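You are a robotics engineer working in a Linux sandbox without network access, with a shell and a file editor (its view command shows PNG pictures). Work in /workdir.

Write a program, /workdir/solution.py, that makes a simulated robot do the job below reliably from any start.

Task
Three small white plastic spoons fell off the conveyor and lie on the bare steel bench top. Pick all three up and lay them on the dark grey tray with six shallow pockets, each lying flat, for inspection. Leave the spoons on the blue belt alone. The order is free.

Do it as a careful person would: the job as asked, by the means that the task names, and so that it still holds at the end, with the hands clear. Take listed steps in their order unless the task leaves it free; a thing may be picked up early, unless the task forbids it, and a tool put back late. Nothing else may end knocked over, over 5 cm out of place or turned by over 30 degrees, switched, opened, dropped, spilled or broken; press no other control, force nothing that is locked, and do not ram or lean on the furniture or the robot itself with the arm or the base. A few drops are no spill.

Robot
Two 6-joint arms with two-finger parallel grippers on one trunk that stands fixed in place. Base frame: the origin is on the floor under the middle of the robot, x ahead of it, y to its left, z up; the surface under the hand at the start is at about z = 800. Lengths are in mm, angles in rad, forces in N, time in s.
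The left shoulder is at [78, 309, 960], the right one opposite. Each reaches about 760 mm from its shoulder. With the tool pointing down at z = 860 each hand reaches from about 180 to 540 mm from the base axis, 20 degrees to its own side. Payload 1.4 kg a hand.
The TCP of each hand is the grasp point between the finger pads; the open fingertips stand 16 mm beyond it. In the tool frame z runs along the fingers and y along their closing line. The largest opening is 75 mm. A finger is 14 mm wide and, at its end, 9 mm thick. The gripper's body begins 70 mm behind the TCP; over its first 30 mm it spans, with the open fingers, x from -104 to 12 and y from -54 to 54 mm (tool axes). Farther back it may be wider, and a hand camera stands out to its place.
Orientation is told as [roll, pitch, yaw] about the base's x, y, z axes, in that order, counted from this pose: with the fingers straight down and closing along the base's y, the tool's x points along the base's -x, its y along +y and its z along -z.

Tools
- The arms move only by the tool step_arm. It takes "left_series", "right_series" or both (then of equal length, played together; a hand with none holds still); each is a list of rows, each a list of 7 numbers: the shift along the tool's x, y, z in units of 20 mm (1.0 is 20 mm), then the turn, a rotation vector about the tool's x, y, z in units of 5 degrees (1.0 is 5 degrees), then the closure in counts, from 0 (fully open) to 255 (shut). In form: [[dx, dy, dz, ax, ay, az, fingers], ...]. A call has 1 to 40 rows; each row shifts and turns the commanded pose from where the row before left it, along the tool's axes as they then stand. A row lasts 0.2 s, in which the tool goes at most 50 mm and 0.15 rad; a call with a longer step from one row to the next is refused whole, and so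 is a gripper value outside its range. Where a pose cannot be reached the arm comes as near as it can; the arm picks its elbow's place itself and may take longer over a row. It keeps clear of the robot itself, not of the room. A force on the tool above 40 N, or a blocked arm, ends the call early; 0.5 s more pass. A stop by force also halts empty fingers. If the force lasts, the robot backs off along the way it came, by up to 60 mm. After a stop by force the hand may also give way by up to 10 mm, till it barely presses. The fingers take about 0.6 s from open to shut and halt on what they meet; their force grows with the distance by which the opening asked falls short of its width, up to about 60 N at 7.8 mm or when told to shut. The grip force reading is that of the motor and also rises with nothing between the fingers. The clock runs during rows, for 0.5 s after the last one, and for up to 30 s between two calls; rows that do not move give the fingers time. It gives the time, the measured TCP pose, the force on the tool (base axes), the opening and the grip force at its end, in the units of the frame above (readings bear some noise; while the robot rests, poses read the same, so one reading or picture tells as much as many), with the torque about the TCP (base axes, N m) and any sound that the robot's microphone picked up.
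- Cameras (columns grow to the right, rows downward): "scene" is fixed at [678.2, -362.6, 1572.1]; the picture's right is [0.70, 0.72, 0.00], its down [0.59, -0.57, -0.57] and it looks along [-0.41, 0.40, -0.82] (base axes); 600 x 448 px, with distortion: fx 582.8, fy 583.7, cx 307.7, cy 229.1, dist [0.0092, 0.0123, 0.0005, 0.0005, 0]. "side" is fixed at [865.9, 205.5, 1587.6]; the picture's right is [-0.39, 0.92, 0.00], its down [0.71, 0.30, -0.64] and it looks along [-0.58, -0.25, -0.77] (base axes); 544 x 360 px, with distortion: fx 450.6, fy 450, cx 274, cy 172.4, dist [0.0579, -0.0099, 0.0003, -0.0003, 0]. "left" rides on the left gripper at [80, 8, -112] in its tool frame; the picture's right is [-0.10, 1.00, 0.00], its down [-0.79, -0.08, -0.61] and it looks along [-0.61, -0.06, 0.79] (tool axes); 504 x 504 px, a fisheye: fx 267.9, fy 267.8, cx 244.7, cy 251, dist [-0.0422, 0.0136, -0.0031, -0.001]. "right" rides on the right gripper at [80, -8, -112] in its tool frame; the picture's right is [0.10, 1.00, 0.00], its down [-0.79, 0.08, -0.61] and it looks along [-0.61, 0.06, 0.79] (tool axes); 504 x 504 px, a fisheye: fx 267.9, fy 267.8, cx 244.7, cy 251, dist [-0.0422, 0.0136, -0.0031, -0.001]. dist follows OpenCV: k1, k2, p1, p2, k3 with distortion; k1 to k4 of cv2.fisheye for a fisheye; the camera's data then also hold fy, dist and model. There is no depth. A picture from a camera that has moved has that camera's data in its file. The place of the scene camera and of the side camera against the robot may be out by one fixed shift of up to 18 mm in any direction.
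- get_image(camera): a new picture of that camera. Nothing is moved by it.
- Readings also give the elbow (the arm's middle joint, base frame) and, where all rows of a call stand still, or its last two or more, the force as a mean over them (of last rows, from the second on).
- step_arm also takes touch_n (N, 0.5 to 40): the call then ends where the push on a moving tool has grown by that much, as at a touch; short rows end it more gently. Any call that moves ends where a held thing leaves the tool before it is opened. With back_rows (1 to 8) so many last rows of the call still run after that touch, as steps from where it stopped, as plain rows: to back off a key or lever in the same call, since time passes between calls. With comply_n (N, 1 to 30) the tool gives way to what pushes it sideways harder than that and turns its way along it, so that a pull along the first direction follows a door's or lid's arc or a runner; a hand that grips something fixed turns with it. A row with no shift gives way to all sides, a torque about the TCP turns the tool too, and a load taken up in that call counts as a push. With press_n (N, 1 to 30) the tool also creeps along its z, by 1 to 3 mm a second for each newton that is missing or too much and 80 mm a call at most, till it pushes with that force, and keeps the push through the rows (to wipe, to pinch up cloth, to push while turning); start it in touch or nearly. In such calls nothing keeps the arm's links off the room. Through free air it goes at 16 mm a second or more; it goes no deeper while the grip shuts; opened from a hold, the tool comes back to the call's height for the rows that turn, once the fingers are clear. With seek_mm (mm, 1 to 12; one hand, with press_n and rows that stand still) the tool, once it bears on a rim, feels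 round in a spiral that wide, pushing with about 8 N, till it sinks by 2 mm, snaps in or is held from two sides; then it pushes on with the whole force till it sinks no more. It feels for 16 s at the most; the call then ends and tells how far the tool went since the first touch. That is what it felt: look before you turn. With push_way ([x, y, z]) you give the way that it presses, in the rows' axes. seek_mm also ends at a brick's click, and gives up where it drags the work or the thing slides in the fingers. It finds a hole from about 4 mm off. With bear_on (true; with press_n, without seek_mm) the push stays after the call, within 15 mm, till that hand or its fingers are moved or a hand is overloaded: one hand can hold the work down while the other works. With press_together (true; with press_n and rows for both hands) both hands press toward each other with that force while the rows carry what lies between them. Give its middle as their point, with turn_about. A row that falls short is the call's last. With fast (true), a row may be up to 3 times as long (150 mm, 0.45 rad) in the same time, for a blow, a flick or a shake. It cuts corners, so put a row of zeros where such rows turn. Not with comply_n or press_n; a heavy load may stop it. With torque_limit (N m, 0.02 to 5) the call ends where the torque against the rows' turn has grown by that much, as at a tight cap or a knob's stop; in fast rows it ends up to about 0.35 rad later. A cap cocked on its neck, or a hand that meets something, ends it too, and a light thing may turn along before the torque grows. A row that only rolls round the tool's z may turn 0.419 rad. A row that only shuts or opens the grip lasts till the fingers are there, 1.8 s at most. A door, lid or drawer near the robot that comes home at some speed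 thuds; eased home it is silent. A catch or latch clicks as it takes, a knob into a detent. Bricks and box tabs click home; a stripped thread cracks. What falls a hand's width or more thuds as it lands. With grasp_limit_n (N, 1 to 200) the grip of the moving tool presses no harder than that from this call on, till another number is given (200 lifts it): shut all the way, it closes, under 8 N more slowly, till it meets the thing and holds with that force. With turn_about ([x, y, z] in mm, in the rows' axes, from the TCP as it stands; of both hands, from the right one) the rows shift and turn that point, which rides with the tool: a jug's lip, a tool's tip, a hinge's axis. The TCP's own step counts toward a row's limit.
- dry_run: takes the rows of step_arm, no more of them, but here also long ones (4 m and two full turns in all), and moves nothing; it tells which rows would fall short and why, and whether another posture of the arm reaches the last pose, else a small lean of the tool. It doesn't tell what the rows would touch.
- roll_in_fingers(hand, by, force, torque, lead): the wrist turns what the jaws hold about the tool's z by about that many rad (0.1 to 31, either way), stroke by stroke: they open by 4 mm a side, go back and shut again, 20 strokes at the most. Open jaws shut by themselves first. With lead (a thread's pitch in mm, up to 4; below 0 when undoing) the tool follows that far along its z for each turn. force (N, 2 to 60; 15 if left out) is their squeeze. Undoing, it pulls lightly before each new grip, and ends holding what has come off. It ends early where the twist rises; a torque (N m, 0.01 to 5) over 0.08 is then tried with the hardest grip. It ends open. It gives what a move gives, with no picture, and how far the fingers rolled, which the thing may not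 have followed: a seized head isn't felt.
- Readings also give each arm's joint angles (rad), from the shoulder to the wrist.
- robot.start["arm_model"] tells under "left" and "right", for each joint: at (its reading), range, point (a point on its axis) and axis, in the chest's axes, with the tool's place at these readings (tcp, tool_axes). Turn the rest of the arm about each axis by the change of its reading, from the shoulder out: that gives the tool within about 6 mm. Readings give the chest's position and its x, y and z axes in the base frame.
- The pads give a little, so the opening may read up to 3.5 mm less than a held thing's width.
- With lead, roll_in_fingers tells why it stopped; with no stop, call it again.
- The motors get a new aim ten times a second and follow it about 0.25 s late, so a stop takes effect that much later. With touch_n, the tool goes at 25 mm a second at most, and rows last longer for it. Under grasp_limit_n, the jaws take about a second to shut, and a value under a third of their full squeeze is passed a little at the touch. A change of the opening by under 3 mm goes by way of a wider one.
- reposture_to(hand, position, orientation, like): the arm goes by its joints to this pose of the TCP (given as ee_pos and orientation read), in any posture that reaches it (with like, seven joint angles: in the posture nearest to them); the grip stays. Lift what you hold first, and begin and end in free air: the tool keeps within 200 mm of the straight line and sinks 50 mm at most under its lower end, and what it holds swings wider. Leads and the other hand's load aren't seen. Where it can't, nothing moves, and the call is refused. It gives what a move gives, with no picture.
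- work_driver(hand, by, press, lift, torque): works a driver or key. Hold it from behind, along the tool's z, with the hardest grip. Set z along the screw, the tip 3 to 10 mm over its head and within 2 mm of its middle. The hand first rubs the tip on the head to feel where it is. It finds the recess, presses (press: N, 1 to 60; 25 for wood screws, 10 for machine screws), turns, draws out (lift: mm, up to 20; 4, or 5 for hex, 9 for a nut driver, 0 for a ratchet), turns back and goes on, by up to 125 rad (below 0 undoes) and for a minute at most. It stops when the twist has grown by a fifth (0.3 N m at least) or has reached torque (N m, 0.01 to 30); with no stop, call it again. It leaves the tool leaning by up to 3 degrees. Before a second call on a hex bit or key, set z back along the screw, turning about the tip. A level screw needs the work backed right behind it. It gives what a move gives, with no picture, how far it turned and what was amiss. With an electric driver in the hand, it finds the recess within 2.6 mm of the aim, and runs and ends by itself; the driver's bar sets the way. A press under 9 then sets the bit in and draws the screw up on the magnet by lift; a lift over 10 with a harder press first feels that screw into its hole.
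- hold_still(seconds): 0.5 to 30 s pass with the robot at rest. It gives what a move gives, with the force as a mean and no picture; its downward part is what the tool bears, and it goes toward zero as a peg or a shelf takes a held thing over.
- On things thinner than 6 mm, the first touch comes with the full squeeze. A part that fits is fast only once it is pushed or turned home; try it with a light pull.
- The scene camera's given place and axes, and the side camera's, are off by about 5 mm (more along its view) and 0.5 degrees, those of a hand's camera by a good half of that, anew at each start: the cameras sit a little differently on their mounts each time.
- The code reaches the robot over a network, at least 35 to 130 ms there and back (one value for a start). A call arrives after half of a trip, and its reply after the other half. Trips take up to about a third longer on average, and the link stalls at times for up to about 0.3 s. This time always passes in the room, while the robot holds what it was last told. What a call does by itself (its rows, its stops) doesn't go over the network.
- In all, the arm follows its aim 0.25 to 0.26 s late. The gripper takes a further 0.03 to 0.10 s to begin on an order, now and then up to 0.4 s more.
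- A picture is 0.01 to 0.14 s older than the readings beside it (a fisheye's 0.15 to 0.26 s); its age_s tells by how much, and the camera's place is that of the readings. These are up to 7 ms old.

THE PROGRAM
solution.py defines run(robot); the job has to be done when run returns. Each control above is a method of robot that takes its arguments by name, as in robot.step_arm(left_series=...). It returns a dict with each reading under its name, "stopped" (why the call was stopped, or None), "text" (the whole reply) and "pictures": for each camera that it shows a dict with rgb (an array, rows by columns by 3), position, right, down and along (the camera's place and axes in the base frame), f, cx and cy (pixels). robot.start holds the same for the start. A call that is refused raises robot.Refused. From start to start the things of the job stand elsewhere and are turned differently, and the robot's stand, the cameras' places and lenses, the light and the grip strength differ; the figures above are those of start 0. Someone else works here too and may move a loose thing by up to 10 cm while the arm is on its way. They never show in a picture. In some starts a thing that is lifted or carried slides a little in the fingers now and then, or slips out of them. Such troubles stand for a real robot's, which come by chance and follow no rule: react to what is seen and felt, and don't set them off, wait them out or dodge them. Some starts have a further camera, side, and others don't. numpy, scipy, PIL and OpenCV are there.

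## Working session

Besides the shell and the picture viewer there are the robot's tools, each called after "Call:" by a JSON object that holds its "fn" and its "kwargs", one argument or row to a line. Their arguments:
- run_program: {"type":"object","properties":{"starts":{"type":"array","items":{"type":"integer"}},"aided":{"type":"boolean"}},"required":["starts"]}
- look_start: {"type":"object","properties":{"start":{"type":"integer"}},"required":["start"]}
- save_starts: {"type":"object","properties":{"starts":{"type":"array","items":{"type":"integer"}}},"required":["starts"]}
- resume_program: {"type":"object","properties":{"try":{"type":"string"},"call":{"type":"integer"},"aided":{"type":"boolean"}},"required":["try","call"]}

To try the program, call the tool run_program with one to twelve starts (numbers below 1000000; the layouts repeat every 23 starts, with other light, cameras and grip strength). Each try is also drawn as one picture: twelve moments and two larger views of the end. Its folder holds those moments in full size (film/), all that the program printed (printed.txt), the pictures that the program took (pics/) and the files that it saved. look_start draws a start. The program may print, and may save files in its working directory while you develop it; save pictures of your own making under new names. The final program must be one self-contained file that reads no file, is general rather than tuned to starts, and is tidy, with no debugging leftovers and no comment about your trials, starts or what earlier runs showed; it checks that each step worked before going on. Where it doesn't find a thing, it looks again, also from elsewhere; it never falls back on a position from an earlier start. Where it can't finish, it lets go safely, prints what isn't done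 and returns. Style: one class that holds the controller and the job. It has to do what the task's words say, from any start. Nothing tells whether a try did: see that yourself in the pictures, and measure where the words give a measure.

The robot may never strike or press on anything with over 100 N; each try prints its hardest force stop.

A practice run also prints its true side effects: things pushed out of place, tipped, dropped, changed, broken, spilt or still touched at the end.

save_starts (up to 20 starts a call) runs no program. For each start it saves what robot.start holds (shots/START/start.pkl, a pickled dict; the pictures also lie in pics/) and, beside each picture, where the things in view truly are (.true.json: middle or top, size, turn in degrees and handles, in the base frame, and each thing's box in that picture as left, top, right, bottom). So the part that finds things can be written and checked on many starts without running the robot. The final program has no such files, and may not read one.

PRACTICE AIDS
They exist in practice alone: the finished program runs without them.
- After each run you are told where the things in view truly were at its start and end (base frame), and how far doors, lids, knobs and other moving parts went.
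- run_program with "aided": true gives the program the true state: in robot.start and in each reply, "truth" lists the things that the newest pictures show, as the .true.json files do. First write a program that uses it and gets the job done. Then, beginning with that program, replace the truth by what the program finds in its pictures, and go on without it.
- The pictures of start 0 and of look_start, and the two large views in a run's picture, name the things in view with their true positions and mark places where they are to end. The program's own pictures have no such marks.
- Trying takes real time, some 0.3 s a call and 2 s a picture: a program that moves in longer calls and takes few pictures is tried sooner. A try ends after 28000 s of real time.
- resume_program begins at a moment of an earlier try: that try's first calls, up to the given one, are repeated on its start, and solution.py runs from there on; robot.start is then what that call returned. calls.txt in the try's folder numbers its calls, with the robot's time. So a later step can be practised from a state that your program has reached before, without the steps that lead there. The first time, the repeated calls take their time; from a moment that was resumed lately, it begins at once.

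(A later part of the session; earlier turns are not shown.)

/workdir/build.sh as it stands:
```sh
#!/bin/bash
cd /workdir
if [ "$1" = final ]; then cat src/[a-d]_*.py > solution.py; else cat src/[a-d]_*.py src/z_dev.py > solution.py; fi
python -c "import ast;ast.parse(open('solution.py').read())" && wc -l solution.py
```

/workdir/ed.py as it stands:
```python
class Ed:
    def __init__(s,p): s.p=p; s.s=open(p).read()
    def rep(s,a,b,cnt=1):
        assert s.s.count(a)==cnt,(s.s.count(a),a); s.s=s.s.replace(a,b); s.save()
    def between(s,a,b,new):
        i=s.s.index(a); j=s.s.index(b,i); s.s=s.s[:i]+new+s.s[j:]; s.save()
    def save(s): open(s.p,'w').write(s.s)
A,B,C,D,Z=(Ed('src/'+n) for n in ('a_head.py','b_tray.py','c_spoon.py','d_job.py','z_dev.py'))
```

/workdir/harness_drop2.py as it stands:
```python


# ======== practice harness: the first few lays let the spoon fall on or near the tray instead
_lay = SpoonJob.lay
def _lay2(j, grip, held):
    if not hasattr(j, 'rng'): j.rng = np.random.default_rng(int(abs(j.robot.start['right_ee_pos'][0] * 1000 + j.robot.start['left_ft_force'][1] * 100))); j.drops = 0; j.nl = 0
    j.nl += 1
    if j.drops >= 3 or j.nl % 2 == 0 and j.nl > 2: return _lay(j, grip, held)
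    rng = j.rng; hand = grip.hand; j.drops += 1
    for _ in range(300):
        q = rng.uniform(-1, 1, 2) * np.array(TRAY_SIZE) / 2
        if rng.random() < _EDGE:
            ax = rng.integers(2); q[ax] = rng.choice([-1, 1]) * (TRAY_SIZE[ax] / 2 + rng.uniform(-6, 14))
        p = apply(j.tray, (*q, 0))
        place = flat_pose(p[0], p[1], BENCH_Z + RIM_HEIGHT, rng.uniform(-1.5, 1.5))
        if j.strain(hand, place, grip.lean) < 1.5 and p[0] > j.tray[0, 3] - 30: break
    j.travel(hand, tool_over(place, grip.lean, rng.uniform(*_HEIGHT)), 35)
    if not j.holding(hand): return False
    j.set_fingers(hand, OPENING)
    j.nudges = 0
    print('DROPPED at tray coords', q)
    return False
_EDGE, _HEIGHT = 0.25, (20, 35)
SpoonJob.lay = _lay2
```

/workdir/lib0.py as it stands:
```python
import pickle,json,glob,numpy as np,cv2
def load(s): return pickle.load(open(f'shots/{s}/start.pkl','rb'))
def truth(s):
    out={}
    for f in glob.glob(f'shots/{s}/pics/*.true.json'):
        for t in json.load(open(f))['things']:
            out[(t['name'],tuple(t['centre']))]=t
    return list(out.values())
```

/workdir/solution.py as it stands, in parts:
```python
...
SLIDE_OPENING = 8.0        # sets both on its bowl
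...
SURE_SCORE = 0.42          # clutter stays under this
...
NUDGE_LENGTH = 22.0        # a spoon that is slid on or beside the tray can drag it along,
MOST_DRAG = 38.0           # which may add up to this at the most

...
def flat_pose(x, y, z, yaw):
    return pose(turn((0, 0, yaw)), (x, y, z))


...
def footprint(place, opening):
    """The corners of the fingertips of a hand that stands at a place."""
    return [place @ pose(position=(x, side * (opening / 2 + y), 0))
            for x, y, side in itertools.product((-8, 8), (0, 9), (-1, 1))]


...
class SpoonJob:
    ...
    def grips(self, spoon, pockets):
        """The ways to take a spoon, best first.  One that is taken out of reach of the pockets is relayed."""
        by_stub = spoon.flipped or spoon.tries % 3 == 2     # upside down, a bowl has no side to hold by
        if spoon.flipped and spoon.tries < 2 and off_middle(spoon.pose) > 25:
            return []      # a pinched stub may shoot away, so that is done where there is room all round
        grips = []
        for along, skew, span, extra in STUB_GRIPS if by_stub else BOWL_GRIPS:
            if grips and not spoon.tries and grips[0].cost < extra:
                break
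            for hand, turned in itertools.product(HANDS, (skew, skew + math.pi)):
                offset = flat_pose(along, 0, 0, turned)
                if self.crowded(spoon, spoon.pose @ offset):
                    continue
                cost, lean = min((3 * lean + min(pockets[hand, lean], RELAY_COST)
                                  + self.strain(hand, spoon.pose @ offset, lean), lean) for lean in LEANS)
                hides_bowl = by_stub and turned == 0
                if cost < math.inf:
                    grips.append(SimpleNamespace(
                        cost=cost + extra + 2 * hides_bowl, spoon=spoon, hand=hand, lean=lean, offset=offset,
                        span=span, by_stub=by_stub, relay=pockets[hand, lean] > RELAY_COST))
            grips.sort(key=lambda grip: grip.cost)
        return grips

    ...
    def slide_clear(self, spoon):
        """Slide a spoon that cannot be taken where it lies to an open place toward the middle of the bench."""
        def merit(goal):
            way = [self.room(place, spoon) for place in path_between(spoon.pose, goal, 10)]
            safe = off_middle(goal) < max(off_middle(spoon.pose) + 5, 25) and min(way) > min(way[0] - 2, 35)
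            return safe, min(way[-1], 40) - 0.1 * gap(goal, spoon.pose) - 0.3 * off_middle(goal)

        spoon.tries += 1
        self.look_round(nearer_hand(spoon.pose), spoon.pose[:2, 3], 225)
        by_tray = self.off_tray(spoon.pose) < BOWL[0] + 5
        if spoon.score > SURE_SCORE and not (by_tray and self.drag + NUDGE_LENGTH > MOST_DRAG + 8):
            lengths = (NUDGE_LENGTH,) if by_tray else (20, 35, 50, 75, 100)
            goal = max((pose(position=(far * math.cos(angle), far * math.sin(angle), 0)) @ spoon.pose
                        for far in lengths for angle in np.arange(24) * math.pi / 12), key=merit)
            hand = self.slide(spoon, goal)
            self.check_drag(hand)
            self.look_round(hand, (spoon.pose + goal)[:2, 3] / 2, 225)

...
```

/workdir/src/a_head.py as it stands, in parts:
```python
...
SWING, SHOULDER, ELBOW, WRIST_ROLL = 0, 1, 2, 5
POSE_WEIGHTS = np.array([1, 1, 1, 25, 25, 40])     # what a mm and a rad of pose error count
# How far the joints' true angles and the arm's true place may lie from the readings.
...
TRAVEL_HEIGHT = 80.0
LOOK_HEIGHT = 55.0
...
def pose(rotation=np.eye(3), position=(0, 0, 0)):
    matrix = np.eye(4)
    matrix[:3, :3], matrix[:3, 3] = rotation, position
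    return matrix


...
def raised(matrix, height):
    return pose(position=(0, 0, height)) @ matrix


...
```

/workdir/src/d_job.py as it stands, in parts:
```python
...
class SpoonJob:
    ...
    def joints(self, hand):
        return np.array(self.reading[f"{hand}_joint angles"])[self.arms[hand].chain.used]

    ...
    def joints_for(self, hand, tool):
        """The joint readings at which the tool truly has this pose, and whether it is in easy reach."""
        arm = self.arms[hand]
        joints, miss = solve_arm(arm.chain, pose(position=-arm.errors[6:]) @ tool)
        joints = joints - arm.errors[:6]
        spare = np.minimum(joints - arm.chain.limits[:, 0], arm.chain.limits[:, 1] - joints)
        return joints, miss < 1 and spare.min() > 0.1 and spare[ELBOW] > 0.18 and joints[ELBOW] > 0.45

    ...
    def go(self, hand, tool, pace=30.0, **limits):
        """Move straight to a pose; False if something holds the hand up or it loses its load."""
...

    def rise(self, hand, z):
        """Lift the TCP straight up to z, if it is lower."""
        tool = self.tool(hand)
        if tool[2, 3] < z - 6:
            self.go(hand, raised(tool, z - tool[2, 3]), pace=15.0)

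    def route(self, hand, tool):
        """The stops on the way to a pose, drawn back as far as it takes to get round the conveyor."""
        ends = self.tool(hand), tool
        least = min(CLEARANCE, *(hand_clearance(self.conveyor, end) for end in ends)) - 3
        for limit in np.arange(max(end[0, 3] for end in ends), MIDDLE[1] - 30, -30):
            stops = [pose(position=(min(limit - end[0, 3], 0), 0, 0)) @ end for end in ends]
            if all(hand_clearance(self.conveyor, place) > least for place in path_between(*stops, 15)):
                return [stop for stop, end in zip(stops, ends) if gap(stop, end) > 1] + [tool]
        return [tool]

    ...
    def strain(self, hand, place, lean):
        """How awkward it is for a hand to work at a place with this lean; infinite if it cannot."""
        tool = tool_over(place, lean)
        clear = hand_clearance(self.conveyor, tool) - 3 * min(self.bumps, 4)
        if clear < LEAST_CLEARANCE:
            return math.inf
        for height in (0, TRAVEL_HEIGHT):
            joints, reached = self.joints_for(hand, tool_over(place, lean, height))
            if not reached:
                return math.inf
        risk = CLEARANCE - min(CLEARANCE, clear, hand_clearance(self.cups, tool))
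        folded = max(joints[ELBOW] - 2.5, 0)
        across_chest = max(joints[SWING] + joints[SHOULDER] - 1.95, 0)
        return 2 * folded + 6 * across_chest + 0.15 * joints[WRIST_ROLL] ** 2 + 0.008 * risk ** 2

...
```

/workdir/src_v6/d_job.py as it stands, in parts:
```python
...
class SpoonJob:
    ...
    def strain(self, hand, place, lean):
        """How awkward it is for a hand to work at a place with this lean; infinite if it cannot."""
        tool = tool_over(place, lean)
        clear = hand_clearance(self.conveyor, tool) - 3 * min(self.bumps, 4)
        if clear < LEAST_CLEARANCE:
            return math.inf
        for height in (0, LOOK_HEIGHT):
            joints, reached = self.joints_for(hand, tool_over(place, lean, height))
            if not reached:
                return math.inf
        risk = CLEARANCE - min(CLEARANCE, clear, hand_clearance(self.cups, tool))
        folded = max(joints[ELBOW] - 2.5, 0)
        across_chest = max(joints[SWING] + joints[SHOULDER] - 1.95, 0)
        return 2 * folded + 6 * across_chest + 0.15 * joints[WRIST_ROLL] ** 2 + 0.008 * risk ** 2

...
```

View /workdir/v/a.png

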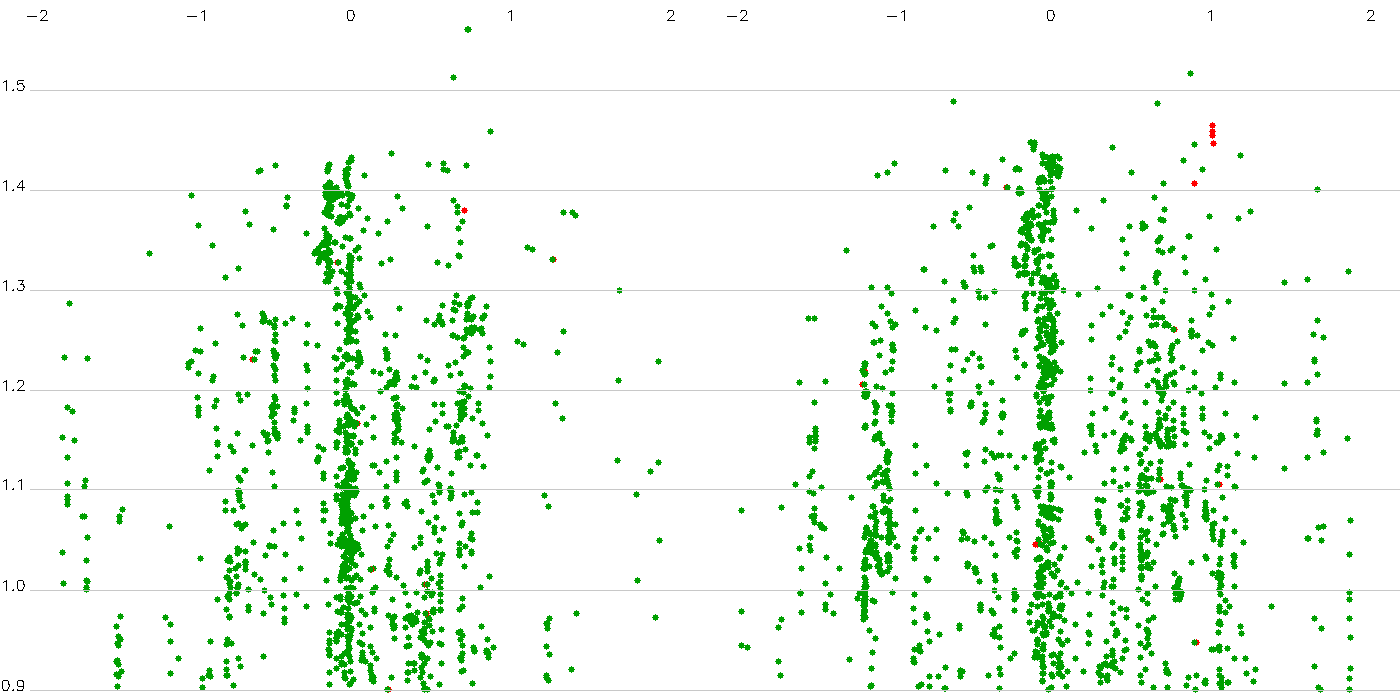

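```bash
cd /workdir && python - <<'EOF'
import pickle
rows=pickle.load(open('wrist.pkl','rb'))
for r in sorted(rows,key=lambda r:r[4]):
    if r[2]>1.33 and abs(r[4])>0.55: print('L' if r[0] else 'R','want %.2f got %.2f yaw %.2f roll %.2f elbow %.2f T %.2f'%r[1:7],r[7:])
EOF
```

```text
R want 1.34 got 1.34 yaw 1.24 roll -1.27 elbow 0.90 T 0.05 (False, '033_start0', 293)
L want 1.34 got 1.34 yaw 1.03 roll -1.25 elbow 0.85 T 0.07 (False, '033_start0', 273)
R want 1.41 got 1.41 yaw 1.55 roll -1.08 elbow 0.86 T 0.11 (False, '022_start46', 227)
R want 1.05 got 1.54 yaw 1.68 roll -1.05 elbow 0.74 T 0.04 (False, '033_start4', 199)
R want 1.42 got 1.41 yaw 1.55 roll -1.02 elbow 0.68 T 0.07 (False, '034_start8', 316)
R want 1.05 got 1.53 yaw 1.66 roll -1.01 elbow 0.73 T 0.08 (False, '033_start4', 142)
L want 1.39 got 1.38 yaw 1.53 roll -0.99 elbow 0.95 T 0.06 (False, '034_start10', 106)
R want 1.05 got 1.53 yaw 1.63 roll -0.99 elbow 0.74 T 0.06 (False, '033_start4', 180)
L want 1.39 got 1.39 yaw 1.57 roll -0.99 elbow 0.93 T 0.10 (False, '034_start10', 107)
R want 1.05 got 1.53 yaw 1.65 roll -0.98 elbow 0.74 T 0.07 (False, '033_start4', 120)
R want 1.43 got 1.42 yaw 1.56 roll -0.97 elbow 0.61 T 0.09 (False, '022_start52', 79)
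L want 1.36 got 1.37 yaw 1.55 roll -0.95 elbow 0.94 T 0.06 (False, '034_start10', 84)
L want 1.34 got 1.35 yaw 1.53 roll -0.86 elbow 0.90 T 0.12 (False, '022_start46', 81)
R want 1.32 got 1.33 yaw 1.55 roll -0.79 elbow 1.11 T 0.07 (False, '034_start7', 148)
R want 1.36 got 1.37 yaw 1.45 roll -0.73 elbow 1.01 T 0.07 (False, '033_start0', 280)
R want 1.42 got 1.42 yaw 1.56 roll -0.65 elbow 1.18 T 0.11 (False, '033_start0', 287)
L want 1.38 got 1.38 yaw 1.44 roll -0.65 elbow 0.98 T 0.13 (False, '034_start6', 243)
L want 1.37 got 1.38 yaw 1.43 roll -0.63 elbow 1.00 T 0.09 (False, '033_start0', 260)
R want 1.37 got 1.38 yaw 1.55 roll -0.61 elbow 0.87 T 0.05 (False, '034_start7', 103)
R want 1.49 got 1.49 yaw 1.55 roll -0.61 elbow 0.75 T 0.07 (False, '034_start7', 105)
R want 1.38 got 1.38 yaw 1.55 roll -0.59 elbow 0.93 T 0.04 (False, '034_start7', 133)
L want 1.42 got 1.42 yaw 1.54 roll -0.57 elbow 1.16 T 0.09 (False, '034_start6', 250)
R want 1.36 got 1.38 yaw 1.54 roll -0.57 elbow 1.17 T 0.09 (False, '034_start6', 270)
L want 1.42 got 1.41 yaw 1.53 roll -0.56 elbow 1.20 T 0.09 (False, '033_start0', 266)
R want 1.36 got 1.37 yaw 1.55 roll 0.58 elbow 1.19 T 0.09 (False, '034_start6', 217)
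R want 1.37 got 1.37 yaw 1.54 roll 0.58 elbow 1.18 T 0.05 (False, '035_start6', 354)
L want 1.42 got 1.43 yaw 1.55 roll 0.58 elbow 1.16 T 0.07 (False, '034_start6', 198)
L want 1.43 got 1.43 yaw 1.55 roll 0.59 elbow 1.15 T 0.05 (False, '035_start6', 334)
R want 1.36 got 1.37 yaw 1.67 roll 0.59 elbow 1.02 T 0.13 (False, '033_start0', 238)
L want 1.42 got 1.42 yaw 1.53 roll 0.61 elbow 1.20 T 0.13 (False, '033_start0', 227)
L want 1.39 got 1.38 yaw 1.52 roll 0.65 elbow 0.92 T 0.09 (False, '024_start58', 14)
L want 1.51 got 1.48 yaw 1.63 roll 0.65 elbow 0.35 T 0.04 (False, '034_start7', 319)
R want 1.39 got 1.38 yaw 1.53 roll 0.66 elbow 0.80 T 0.06 (False, '033_start4', 257)
R want 1.35 got 1.35 yaw 1.55 roll 0.67 elbow 0.98 T 0.04 (False, '034_start6', 33)
R want 1.49 got 1.48 yaw 1.61 roll 0.67 elbow 0.62 T 0.08 (False, '024_start58', 117)
L want 1.38 got 1.39 yaw 1.64 roll 0.67 elbow 0.94 T 0.07 (False, '034_start6', 192)
L want 1.38 got 1.39 yaw 1.64 roll 0.67 elbow 0.94 T 0.10 (False, '035_start6', 328)
L want 1.36 got 1.38 yaw 1.58 roll 0.68 elbow 0.81 T 0.07 (False, '035_start17', 85)
R want 1.34 got 1.34 yaw 1.55 roll 0.68 elbow 0.99 T 0.08 (False, '022_start52', 35)
R want 1.35 got 1.35 yaw 1.55 roll 0.68 elbow 0.98 T 0.04 (False, '035_start6', 33)
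L want 1.33 got 1.34 yaw 1.57 roll 0.68 elbow 1.12 T 0.13 (False, '034_start6', 14)
L want 1.33 got 1.33 yaw 1.56 roll 0.69 elbow 1.14 T 0.11 (False, '035_start6', 14)
L want 1.35 got 1.34 yaw 1.56 roll 0.69 elbow 1.13 T 0.10 (False, '022_start52', 15)
R want 1.37 got 1.36 yaw 1.51 roll 0.69 elbow 0.98 T 0.03 (False, '022_start53', 79)
R want 1.35 got 1.35 yaw 1.55 roll 0.69 elbow 0.85 T 0.04 (False, '033_start5', 232)
L want 1.37 got 1.37 yaw 1.63 roll 0.70 elbow 1.00 T 0.12 (False, '033_start0', 220)
R want 1.34 got 1.33 yaw 1.55 roll 0.70 elbow 0.74 T 0.03 (False, '034_start9', 252)
R want 1.41 got 1.41 yaw 1.69 roll 0.71 elbow 0.66 T 0.10 (False, '024_start58', 34)
R want 1.37 got 1.37 yaw 1.71 roll 0.71 elbow 0.69 T 0.10 (False, '024_start59', 37)
R want 1.38 got 1.38 yaw 1.54 roll 0.72 elbow 0.81 T 0.05 (False, '035_start6', 155)
R want 1.38 got 1.36 yaw 1.54 roll 0.72 elbow 0.84 T 0.07 (False, '034_start6', 120)
L want 1.42 got 1.43 yaw 1.70 roll 0.73 elbow 0.72 T 0.10 (False, '033_start5', 14)
L want 1.56 got 1.52 yaw 1.54 roll 0.73 elbow 0.50 T 0.05 (False, '033_start3', 360)
L want 1.56 got 1.52 yaw 1.54 roll 0.73 elbow 0.50 T 0.05 (False, '033_start3', 361)
L want 1.56 got 1.55 yaw 1.54 roll 0.73 elbow 0.45 T 0.03 (False, '033_start3', 362)
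L want 1.56 got 1.52 yaw 1.54 roll 0.74 elbow 0.49 T 0.09 (False, '033_start3', 359)
L want 1.56 got 1.52 yaw 1.54 roll 0.74 elbow 0.49 T 0.02 (False, '033_start3', 364)
L want 1.56 got 1.52 yaw 1.54 roll 0.74 elbow 0.49 T 0.13 (False, '033_start3', 363)
R want 1.34 got 1.35 yaw 1.21 roll 0.77 elbow 1.57 T 0.13 (False, '033_start2', 104)
R want 1.43 got 1.44 yaw 1.66 roll 0.83 elbow 0.67 T 0.05 (False, '024_start64', 156)
R want 1.33 got 1.33 yaw 1.64 roll 0.84 elbow 0.80 T 0.07 (False, '022_start56', 103)
R want 1.35 got 1.34 yaw 1.76 roll 0.87 elbow 0.68 T 0.07 (False, '033_start2', 367)
R want 1.35 got 1.36 yaw 1.76 roll 0.87 elbow 0.65 T 0.07 (False, '033_start2', 366)
L want 1.46 got 1.45 yaw 1.56 roll 0.88 elbow 0.74 T 0.04 (False, '022_start49', 105)
R want 1.52 got 1.51 yaw 1.63 roll 0.88 elbow 0.61 T 0.09 (False, '022_start56', 115)
R want 1.45 got 1.48 yaw 1.66 roll 0.90 elbow 0.72 T 0.11 (False, '033_start2', 332)
R want 1.42 got 1.42 yaw 1.68 roll 0.95 elbow 0.87 T 0.05 (False, '022_start48', 107)
R want 1.37 got 1.36 yaw 1.55 roll 1.00 elbow 1.05 T 0.04 (False, '034_start7', 181)
R want 1.45 got 1.34 yaw 1.57 roll 1.02 elbow 0.48 T 0.91 (False, '035_start11', 147)
R want 1.34 got 1.34 yaw 1.56 roll 1.04 elbow 1.42 T 0.05 (False, '033_start0', 330)
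L want 1.34 got 1.34 yaw 1.55 roll 1.11 elbow 1.39 T 0.03 (False, '034_start6', 299)
L want 1.34 got 1.33 yaw 1.53 roll 1.14 elbow 1.42 T 0.05 (False, '033_start0', 316)
R want 1.37 got 1.35 yaw 1.63 roll 1.18 elbow 0.83 T 0.04 (False, '024_start59', 151)
R want 1.43 got 1.45 yaw 1.72 roll 1.19 elbow 1.05 T 0.09 (False, '033_start0', 327)
R want 1.38 got 1.38 yaw 1.71 roll 1.25 elbow 1.04 T 0.09 (False, '034_start6', 312)
L want 1.38 got 1.38 yaw 1.58 roll 1.33 elbow 0.82 T 0.04 (False, '035_start11', 199)
L want 1.38 got 1.38 yaw 1.87 roll 1.39 elbow 1.14 T 0.11 (False, '034_start6', 296)
L want 1.37 got 1.37 yaw 1.86 roll 1.41 elbow 1.20 T 0.13 (False, '033_start0', 312)
R want 1.40 got 1.40 yaw 1.55 roll 1.67 elbow 0.69 T 0.05 (False, '024_start60', 47)
```

```bash
cd /workdir && cat > t68.py <<'EOF'
exec(open('dev.py').read())
rows=[]
for f in sorted(glob.glob('runs/0[23]*/log.pkl')):
    try: L=pickle.load(open(f,'rb'))
    except Exception as e: continue
    last=None
    for t,o in L:
        if t=='step_arm': last=o
        if t=='drive' and last is not None and 'press_n' not in o['k']:
            h=o['hand']; q=o['q']+o['got']; w=o['q']+o['change']
            if q[0]+q[1]>1.6: rows.append((h[0],*q[:4].round(2),np.abs(w-q).max().round(2),np.linalg.norm(last[h+'_ft_torque']).round(2),f[5:-8],o['n']))
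seen=set()
for r in sorted(rows,key=lambda r:r[1]):
    k=(r[7],round(r[1],1),round(r[2],1),r[5]>0.05)
    if k not in seen: seen.add(k); print(*r)
EOF
python t68.py | tail -60; ls runs/035_start11/film; grep -n -E '^(14[4-9]|15[0-9]) ' runs/035_start11/calls.txt | cut -c1-250 | head
```

```text
l 0.94 0.82 1.21 1.36 0.01 0.08 033_start1 48
l 0.94 0.87 1.12 1.13 0.01 0.14 034_start4 148
r 0.95 0.8 1.27 1.06 0.01 0.11 022_start57 79
r 0.95 0.98 0.55 1.41 0.01 0.06 024_start59 44
l 0.95 1.02 0.58 1.19 0.03 0.13 025_start108 14
l 0.95 0.72 1.07 1.14 0.01 0.09 033_start3 15
l 0.95 0.84 1.03 1.24 0.02 0.12 034_start4 135
l 0.95 0.87 1.08 1.16 0.02 0.06 034_start4 136
l 0.95 0.74 1.03 1.4 0.01 0.08 034_start6 186
l 0.96 0.72 1.09 1.13 0.01 0.11 022_start49 14
l 0.96 0.7 1.09 1.14 0.01 0.1 024_start63 18
l 0.96 0.97 0.97 1.19 0.01 0.14 024_start63 179
r 0.96 0.83 0.84 1.4 0.02 0.1 025_start114 42
l 0.96 0.68 1.12 1.13 0.01 0.04 035_start17 19
l 0.97 0.94 0.98 1.17 0.0 0.1 024_start63 153
r 0.98 0.63 1.39 1.15 0.05 0.05 034_start6 174
l 0.99 0.7 1.13 1.26 0.01 0.1 025_start114 18
l 0.99 0.76 1.14 1.16 0.08 0.09 034_start4 129
r 0.99 0.65 1.48 0.95 0.01 0.07 035_start17 173
r 1.0 0.88 0.83 1.41 0.01 0.08 022_start52 38
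l 1.0 0.71 1.1 1.18 0.02 0.1 033_start4 14
l 1.0 0.71 1.11 1.18 0.01 0.09 034_start4 14
r 1.0 0.88 0.82 1.42 0.02 0.05 034_start6 36
r 1.0 0.88 0.84 1.41 0.01 0.06 035_start6 36
l 1.01 0.72 1.09 1.2 0.01 0.09 022_start50 14
r 1.01 0.81 1.2 1.1 0.01 0.09 022_start52 104
l 1.01 0.62 1.52 1.01 0.01 0.11 022_start52 139
r 1.02 0.67 1.16 1.14 0.01 0.13 035_start8 36
r 1.03 0.66 1.18 1.14 0.02 0.1 022_start54 34
r 1.03 0.66 1.15 1.17 0.01 0.11 034_start8 37
l 1.04 0.73 1.22 1.05 0.01 0.07 022_start53 120
l 1.04 0.79 1.29 0.93 0.01 0.06 022_start53 123
l 1.06 0.73 1.01 1.2 0.0 0.11 022_start50 86
r 1.06 0.63 1.53 0.84 0.0 0.09 022_start52 70
l 1.06 0.7 1.03 1.18 0.03 0.1 034_start4 72
r 1.07 0.91 0.74 1.53 0.97 0.06 033_start4 180
r 1.07 0.8 1.23 1.05 0.02 0.08 034_start8 199
r 1.08 0.67 1.09 1.14 0.01 0.09 034_start8 207
r 1.08 0.55 1.16 1.22 0.03 0.11 035_start8 252
r 1.09 0.68 1.08 1.16 0.01 0.09 022_start54 40
l 1.09 0.74 1.02 1.17 0.02 0.06 033_start4 18
r 1.09 0.58 1.24 1.1 0.01 0.07 034_start8 326
r 1.09 0.67 1.11 1.14 0.02 0.12 035_start8 43
r 1.1 0.95 0.93 1.18 0.03 0.09 022_start54 199
l 1.11 0.71 1.36 1.0 0.01 0.09 024_start63 95
l 1.11 0.64 1.28 1.12 0.01 0.11 024_start63 107
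r 1.12 0.94 1.0 1.11 0.01 0.05 022_start54 202
l 1.13 0.52 1.29 0.78 0.01 0.18 022_start47 98
l 1.15 0.54 1.41 1.22 0.01 0.09 034_start6 256
l 1.16 1.04 0.66 1.16 0.06 0.07 022_start47 83
l 1.16 1.1 0.67 1.11 0.02 0.09 022_start47 86
l 1.16 1.1 0.66 1.12 0.34 0.08 022_start47 92
r 1.16 0.47 1.81 0.79 0.01 0.04 025_start114 117
r 1.17 0.52 1.22 1.0 0.02 0.11 034_start8 204
r 1.19 0.69 1.43 1.19 0.04 0.08 033_start5 86
r 1.19 0.77 1.44 1.15 0.02 0.13 033_start5 91
r 1.19 0.66 1.47 1.14 0.07 0.05 033_start5 179
r 1.21 0.56 1.64 0.78 0.03 0.09 033_start4 216
r 1.22 0.98 0.87 1.23 0.03 0.13 022_start54 162
r 1.23 0.67 1.61 0.78 0.02 0.06 033_start4 105
00_0s.png
01_27s.png
02_78s.png
03_101s.png
04_136s.png
05_177s.png
06_221s.png
07_276s.png
08_345s.png
09_408s.png
10_506s.png
11_610s.png
144:144 230.5 s step_arm
145:145 232.7 s step_arm
146:146 234.0 s step_arm
147:147 235.2 s step_arm
148:148 236.4 s step_arm
149:149 237.2 s step_arm
150:150 237.9 s step_arm
151:151 239.0 s hold_still
152:152 240.0 s hold_still
153:153 240.1 s get_image
```

```bash
cd /workdir && sed -i 's/if q\[0\]+q\[1\]>1.6/if q[1]>1.06/; s/key=lambda r:r\[1\]/key=lambda r:r[2]/; s/round(r\[2\],1)/round(r[2]*25)/' t68.py && python t68.py | tail -40; python - <<'EOF'
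import cv2,numpy as np
a=[cv2.imread('/workdir/runs/035_start11/film/'+n) for n in ('06_221s.png','07_276s.png')]
print(a[0].shape); cv2.imwrite('/workdir/v/a.png',np.hstack(a))
EOF
```

```text
r 0.54 1.06 0.79 1.26 0.0 0.07 022_start52 83
l 0.31 1.06 0.74 1.11 0.01 0.06 032_start43 194
l 0.28 1.06 0.81 1.08 0.02 0.08 033_start0 146
l 0.73 1.06 0.82 1.28 0.0 0.04 033_start3 345
l 0.82 1.06 0.77 1.16 0.01 0.09 034_start7 310
l 0.68 1.06 0.82 0.97 0.01 0.09 035_start8 70
l 0.31 1.07 0.78 1.09 0.03 0.07 032_start43 193
l 0.28 1.07 0.81 1.06 0.02 0.05 033_start0 147
l 0.82 1.07 0.78 1.17 0.02 0.09 034_start7 305
l 0.68 1.07 0.78 1.0 0.01 0.04 035_start8 66
r 0.54 1.08 0.61 1.42 0.02 0.09 022_start52 79
l 0.7 1.09 0.5 1.42 0.02 0.1 022_start53 160
r 0.57 1.09 0.69 1.28 0.0 0.1 035_start11 145
l 1.16 1.1 0.67 1.11 0.02 0.09 022_start47 86
l 1.16 1.1 0.66 1.12 0.34 0.08 022_start47 92
l 0.72 1.1 0.49 1.52 0.06 0.09 033_start3 359
l 0.83 1.1 0.65 1.27 0.01 0.1 034_start7 298
l 0.69 1.1 0.74 1.03 0.01 0.09 035_start8 50
l 0.32 1.11 0.56 1.26 0.04 0.11 032_start43 189
l 0.73 1.11 0.45 1.55 0.02 0.03 033_start3 362
r 0.56 1.12 0.44 1.31 0.24 0.18 035_start11 159
r 0.57 1.15 0.41 1.3 0.24 0.55 035_start11 154
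l 0.82 1.16 0.35 1.48 0.05 0.04 034_start7 319
r 0.57 1.18 0.46 1.23 0.99 0.13 035_start11 150
(400, 640, 3)
```

View /workdir/v/a.png

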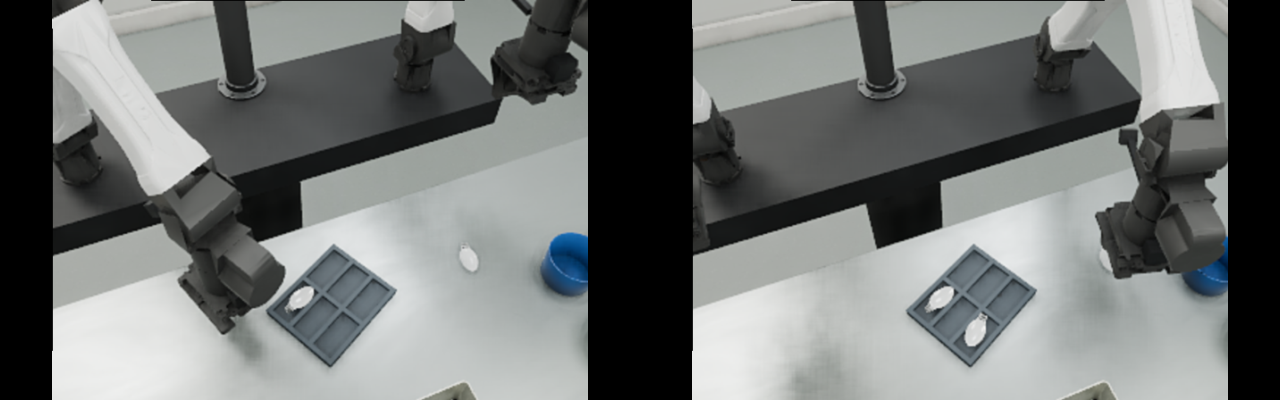

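```bash
cd /workdir && cat > e10.py <<'EOF'
from ed import *
A.rep('''POSE_WEIGHTS =''','''STRETCHED, FOLDED = 0.7, 2.5                       # outside these elbow angles an arm moves less well
POSE_WEIGHTS =''')
D.rep('''        for height in (0, TRAVEL_HEIGHT):''','''        for height in (0, LOOK_HEIGHT):''')
D.rep('''        folded = max(joints[ELBOW] - 2.5, 0)
        across_chest = max(joints[SWING] + joints[SHOULDER] - 1.95, 0)
        return 2 * folded + 6''','''        elbow = max(2 * (STRETCHED - joints[ELBOW]), joints[ELBOW] - FOLDED, 0)
        across_chest = max(joints[SWING] + joints[SHOULDER] - 1.95, 0)
        return 2 * elbow + 6''')
D.between('''    def rise(self, hand, z):''','''    def route(self''','''    def rise(self, hand, z):
        """Lift the TCP to z, if it is lower.  An arm that this would stretch draws back as well."""
        tool = self.tool(hand)
        height = z - tool[2, 3]
        if height > 6:
            stretched = self.joints_for(hand, raised(tool, height))[0][ELBOW] < STRETCHED
            self.go(hand, pose(position=(-0.5 * height * stretched, 0, height)) @ tool, pace=15.0)

''')
EOF
python e10.py && ./build.sh && (python t40.py > /tmp/a0.txt & python t40.py 15 10 > /tmp/a1.txt & python t40.py 15 -10 > /tmp/a2.txt & wait); cut -c1-130 /tmp/a0.txt; echo; grep -h -E 'RELAY|NONE|T-?(20|160)|c[3-9]\.' /tmp/a1.txt /tmp/a2.txt | cut -c1-160; nproc
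```

```text
1386 solution.py
0 | l(543,150) L14 T-0 c0.8 cl49 >3 cl192 | r(377,-264) L0 T180 c0.1 cl157 >0 cl204 | r(397,-157) L0 T-0 c0.3 cl138 >4 cl159
1 | r(398,-184) L14 T180 c1.1 cl103 >5 cl95 | r(289,-182) L25 T180 c1.7 cl235 >4 cl112 | l(304,37) L0 T-0 c0.2 cl217 >3 cl76
2 | r(467,-162) L0 T180 c2.9 cl26 >5 cl76 | r(345,-210) L7 T-0 c0.8 cl100 >4 cl79 | l(431,173) L0 T-0 c0.2 cl33 >3 cl68
3 | r(332,-270) L0 T180 c0.2 cl137 >2 cl68 | l(274,56) L0 T-0 c0.1 cl185 >0 cl77 | r(267,-317) L0 T-0 c0.0 cl177 >1 cl72
4 | l(239,74) L0 T180 c0.2 cl202 >0 cl132 | r(387,-174) L0 T180 c0.1 cl57 >2 cl134 | r(348,-317) L0 T180 c0.1 cl92 >1 cl133
5 | r(432,-94) L0 T-0 c0.2 cl53 >5 cl100 | l(465,235) L0 T180 c0.2 cl49 >3 cl95 | l(297,9) L0 T180 c0.2 cl190 >4 cl97
6 | r(493,-82) L7 T180 c0.6 cl47 >5 cl277 | r(417,-157) L0 T180 c0.2 cl67 >4 cl238 | l(377,164) L0 T180 c0.1 cl114 >2 cl279
7 | l(388,197) L7 T-0 c0.6 cl122 >2 cl106 | r(281,-76) L0 T180 c0.2 cl253 >3 cl43 | r(479,-241) L0 T180 c0.2 cl35 >4 cl34
8 | r(470,-62) L0 T-0 c3.2 cl25 >2 cl250 | l(411,86) L0 T180 c0.4 cl52 >1 cl233 | r(339,-263) L0 T180 c0.4 cl125 >0 cl174
9 | r(457,-261) L0 T-0 c0.2 cl95 >5 cl252 | l(395,233) L0 T180 c0.2 cl163 >4 cl216 | r(393,-319) L0 T-0 c0.2 cl158 >3 cl174
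10 | r(343,-233) L0 T-0 c0.3 cl196 >2 cl95 | r(358,-73) L0 T-0 c0.4 cl187 >5 cl167 | l(424,241) L0 T-0 c0.3 cl131 >0 cl84
11 | r(323,-262) L0 T-0 c0.4 cl193 >5 cl185 | r(326,-153) L0 T-0 c0.2 cl157 >4 cl151 | l(415,225) L0 T-0 c0.2 cl98 >3 cl88
12 | l(505,177) L0 T-0 c0.2 cl40 >5 cl83 | r(324,-101) L0 T-0 c0.1 cl172 >3 cl85 | r(373,-225) L0 T180 c0.2 cl110 >0 cl158
13 | l(316,286) L0 T180 c0.3 cl222 >0 cl92 | r(343,-205) L0 T-0 c0.2 cl157 >2 cl122 | r(282,-124) L0 T180 c0.2 cl208 >1 cl107
14 | r(527,-97) L20 T-0 c2.0 cl58 >3 cl170 | l(338,206) L0 T180 c0.3 cl202 >2 cl161 | r(392,-235) L0 T-0 c0.2 cl144 >4 cl121
15 | r(465,-194) L7 T-0 c0.8 cl27 >2 cl139 | r(332,-206) L0 T180 c0.3 cl150 >1 cl105 | l(337,111) L0 T-0 c0.2 cl145 >3 cl128
16 | l(532,225) L30 T-0 c1.9 cl138 >2 cl130 | r(335,-133) L0 T180 c0.4 cl203 >0 cl69 | r(429,-293) L0 T180 c0.3 cl128 >1 cl73
17 | r(270,-301) L0 T180 c0.2 cl212 >5 cl171 | l(348,140) L0 T180 c0.1 cl114 >2 cl219 | r(286,-177) L0 T180 c0.1 cl195 >4 cl133
18 | r(502,-139) L30 T-0 c1.8 cl29 >3 cl124 | l(401,225) L0 T180 c0.3 cl160 >5 cl58 | r(358,-241) L0 T180 c0.2 cl149 >4 cl65
19 | r(408,-48) L0 T-0 c0.4 cl133 >0 cl125 | r(345,-242) L7 T180 c0.7 cl153 >1 cl130 | l(425,179) L0 T-0 c0.2 cl114 >5 cl44
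20 | l(568,137) L20 T180 c1.4 cl43 >0 cl104 | r(491,-191) L20 T-0 c1.3 cl23 >2 cl106 | r(360,-281) L0 T180 c0.3 cl122 >5 cl145
21 | r(492,-250) L20 T-0 c1.1 cl32 >0 cl232 | l(359,168) L0 T180 c0.5 cl172 >1 cl195 | r(386,-270) L0 T-0 c0.1 cl98 >2 cl153
22 | l(461,127) L30 T180 c1.6 cl28 >0 cl128 | r(321,-257) L0 T180 c0.3 cl112 >5 cl213 | r(394,-226) L0 T180 c0.3 cl38 >4 cl189

8 | l(485,-52) L30 T180 c3.6 cl23 >2 cl259 | r(354,-253) L0 T180 c0.4 cl125 >1 cl212 | l(426,96) L0 T180 c0.4 cl52 >0 cl195
14 | r(542,-87) L25 T-20 c3.7 cl63 >3 cl178 | l(353,216) L0 T180 c0.3 cl202 >2 cl161 | r(407,-225) L0 T-0 c0.2 cl144 >4 cl121
8 | r(485,-72) L0 T-0 c3.5 cl25 >2 cl250 | l(426,76) L0 T180 c0.4 cl52 >1 cl233 | r(354,-273) L0 T180 c0.4 cl125 >0 cl174
14 | r(542,-107) L20 T-20 c3.6 cl62 >3 cl170 | l(353,196) L0 T180 c0.3 cl202 >2 cl161 | r(407,-245) L0 T-0 c0.2 cl144 >4 cl121
16 | l(547,215) L14 T-0 c4.8 cl136 RELAY(370,0) | r(350,-143) L0 T180 c0.4 cl203 >0 cl69 | r(444,-303) L7 T180 c0.7 cl133 >1 cl83 | r(370,0) L7 T-0 c0.6 cl200 >
2
```

```bash
cd /workdir && cat > e10.py <<'EOF'
from ed import *
A.rep('MOST_DRAG = 38.0 ','MOST_DRAG = 44.0 ')
D.rep('''        if spoon.score > SURE_SCORE and not (by_tray and self.drag + NUDGE_LENGTH > MOST_DRAG + 8):''',
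'''        if spoon.score > SURE_SCORE and (not by_tray or self.drag + NUDGE_LENGTH < MOST_DRAG):''')
D.rep('''            offset = flat_pose(along, 0, 0, turned)
            near_rim = 0 if steer else max(5 - min(map(self.off_tray, footprint(spoon.pose @ offset, SLIDE_OPENING))), 0)
            cost = base = 6 * lean + 0.05 * abs(along) + 0.5 * near_rim
''','''            offset = flat_pose(along, 0, 0, turned)
            from_rim = min(map(self.off_tray, footprint(spoon.pose @ offset, SLIDE_OPENING)))
            cost = base = 6 * lean + 0.05 * abs(along) + (0 if steer else 0.5 * max(5 - from_rim, 0))
''')
EOF
python e10.py && sed 's/_EDGE, _HEIGHT = 0.25, (20, 35)/_EDGE, _HEIGHT = 1.0, (14, 20)/; s/rng.uniform(-6, 14)/rng.uniform(6, 22)/; s/j.drops >= 3/j.drops >= 2/' harness_drop2.py > harness_drop3.py && ./build.sh && cat harness_drop3.py >> solution.py
```

```text
1386 solution.py
```

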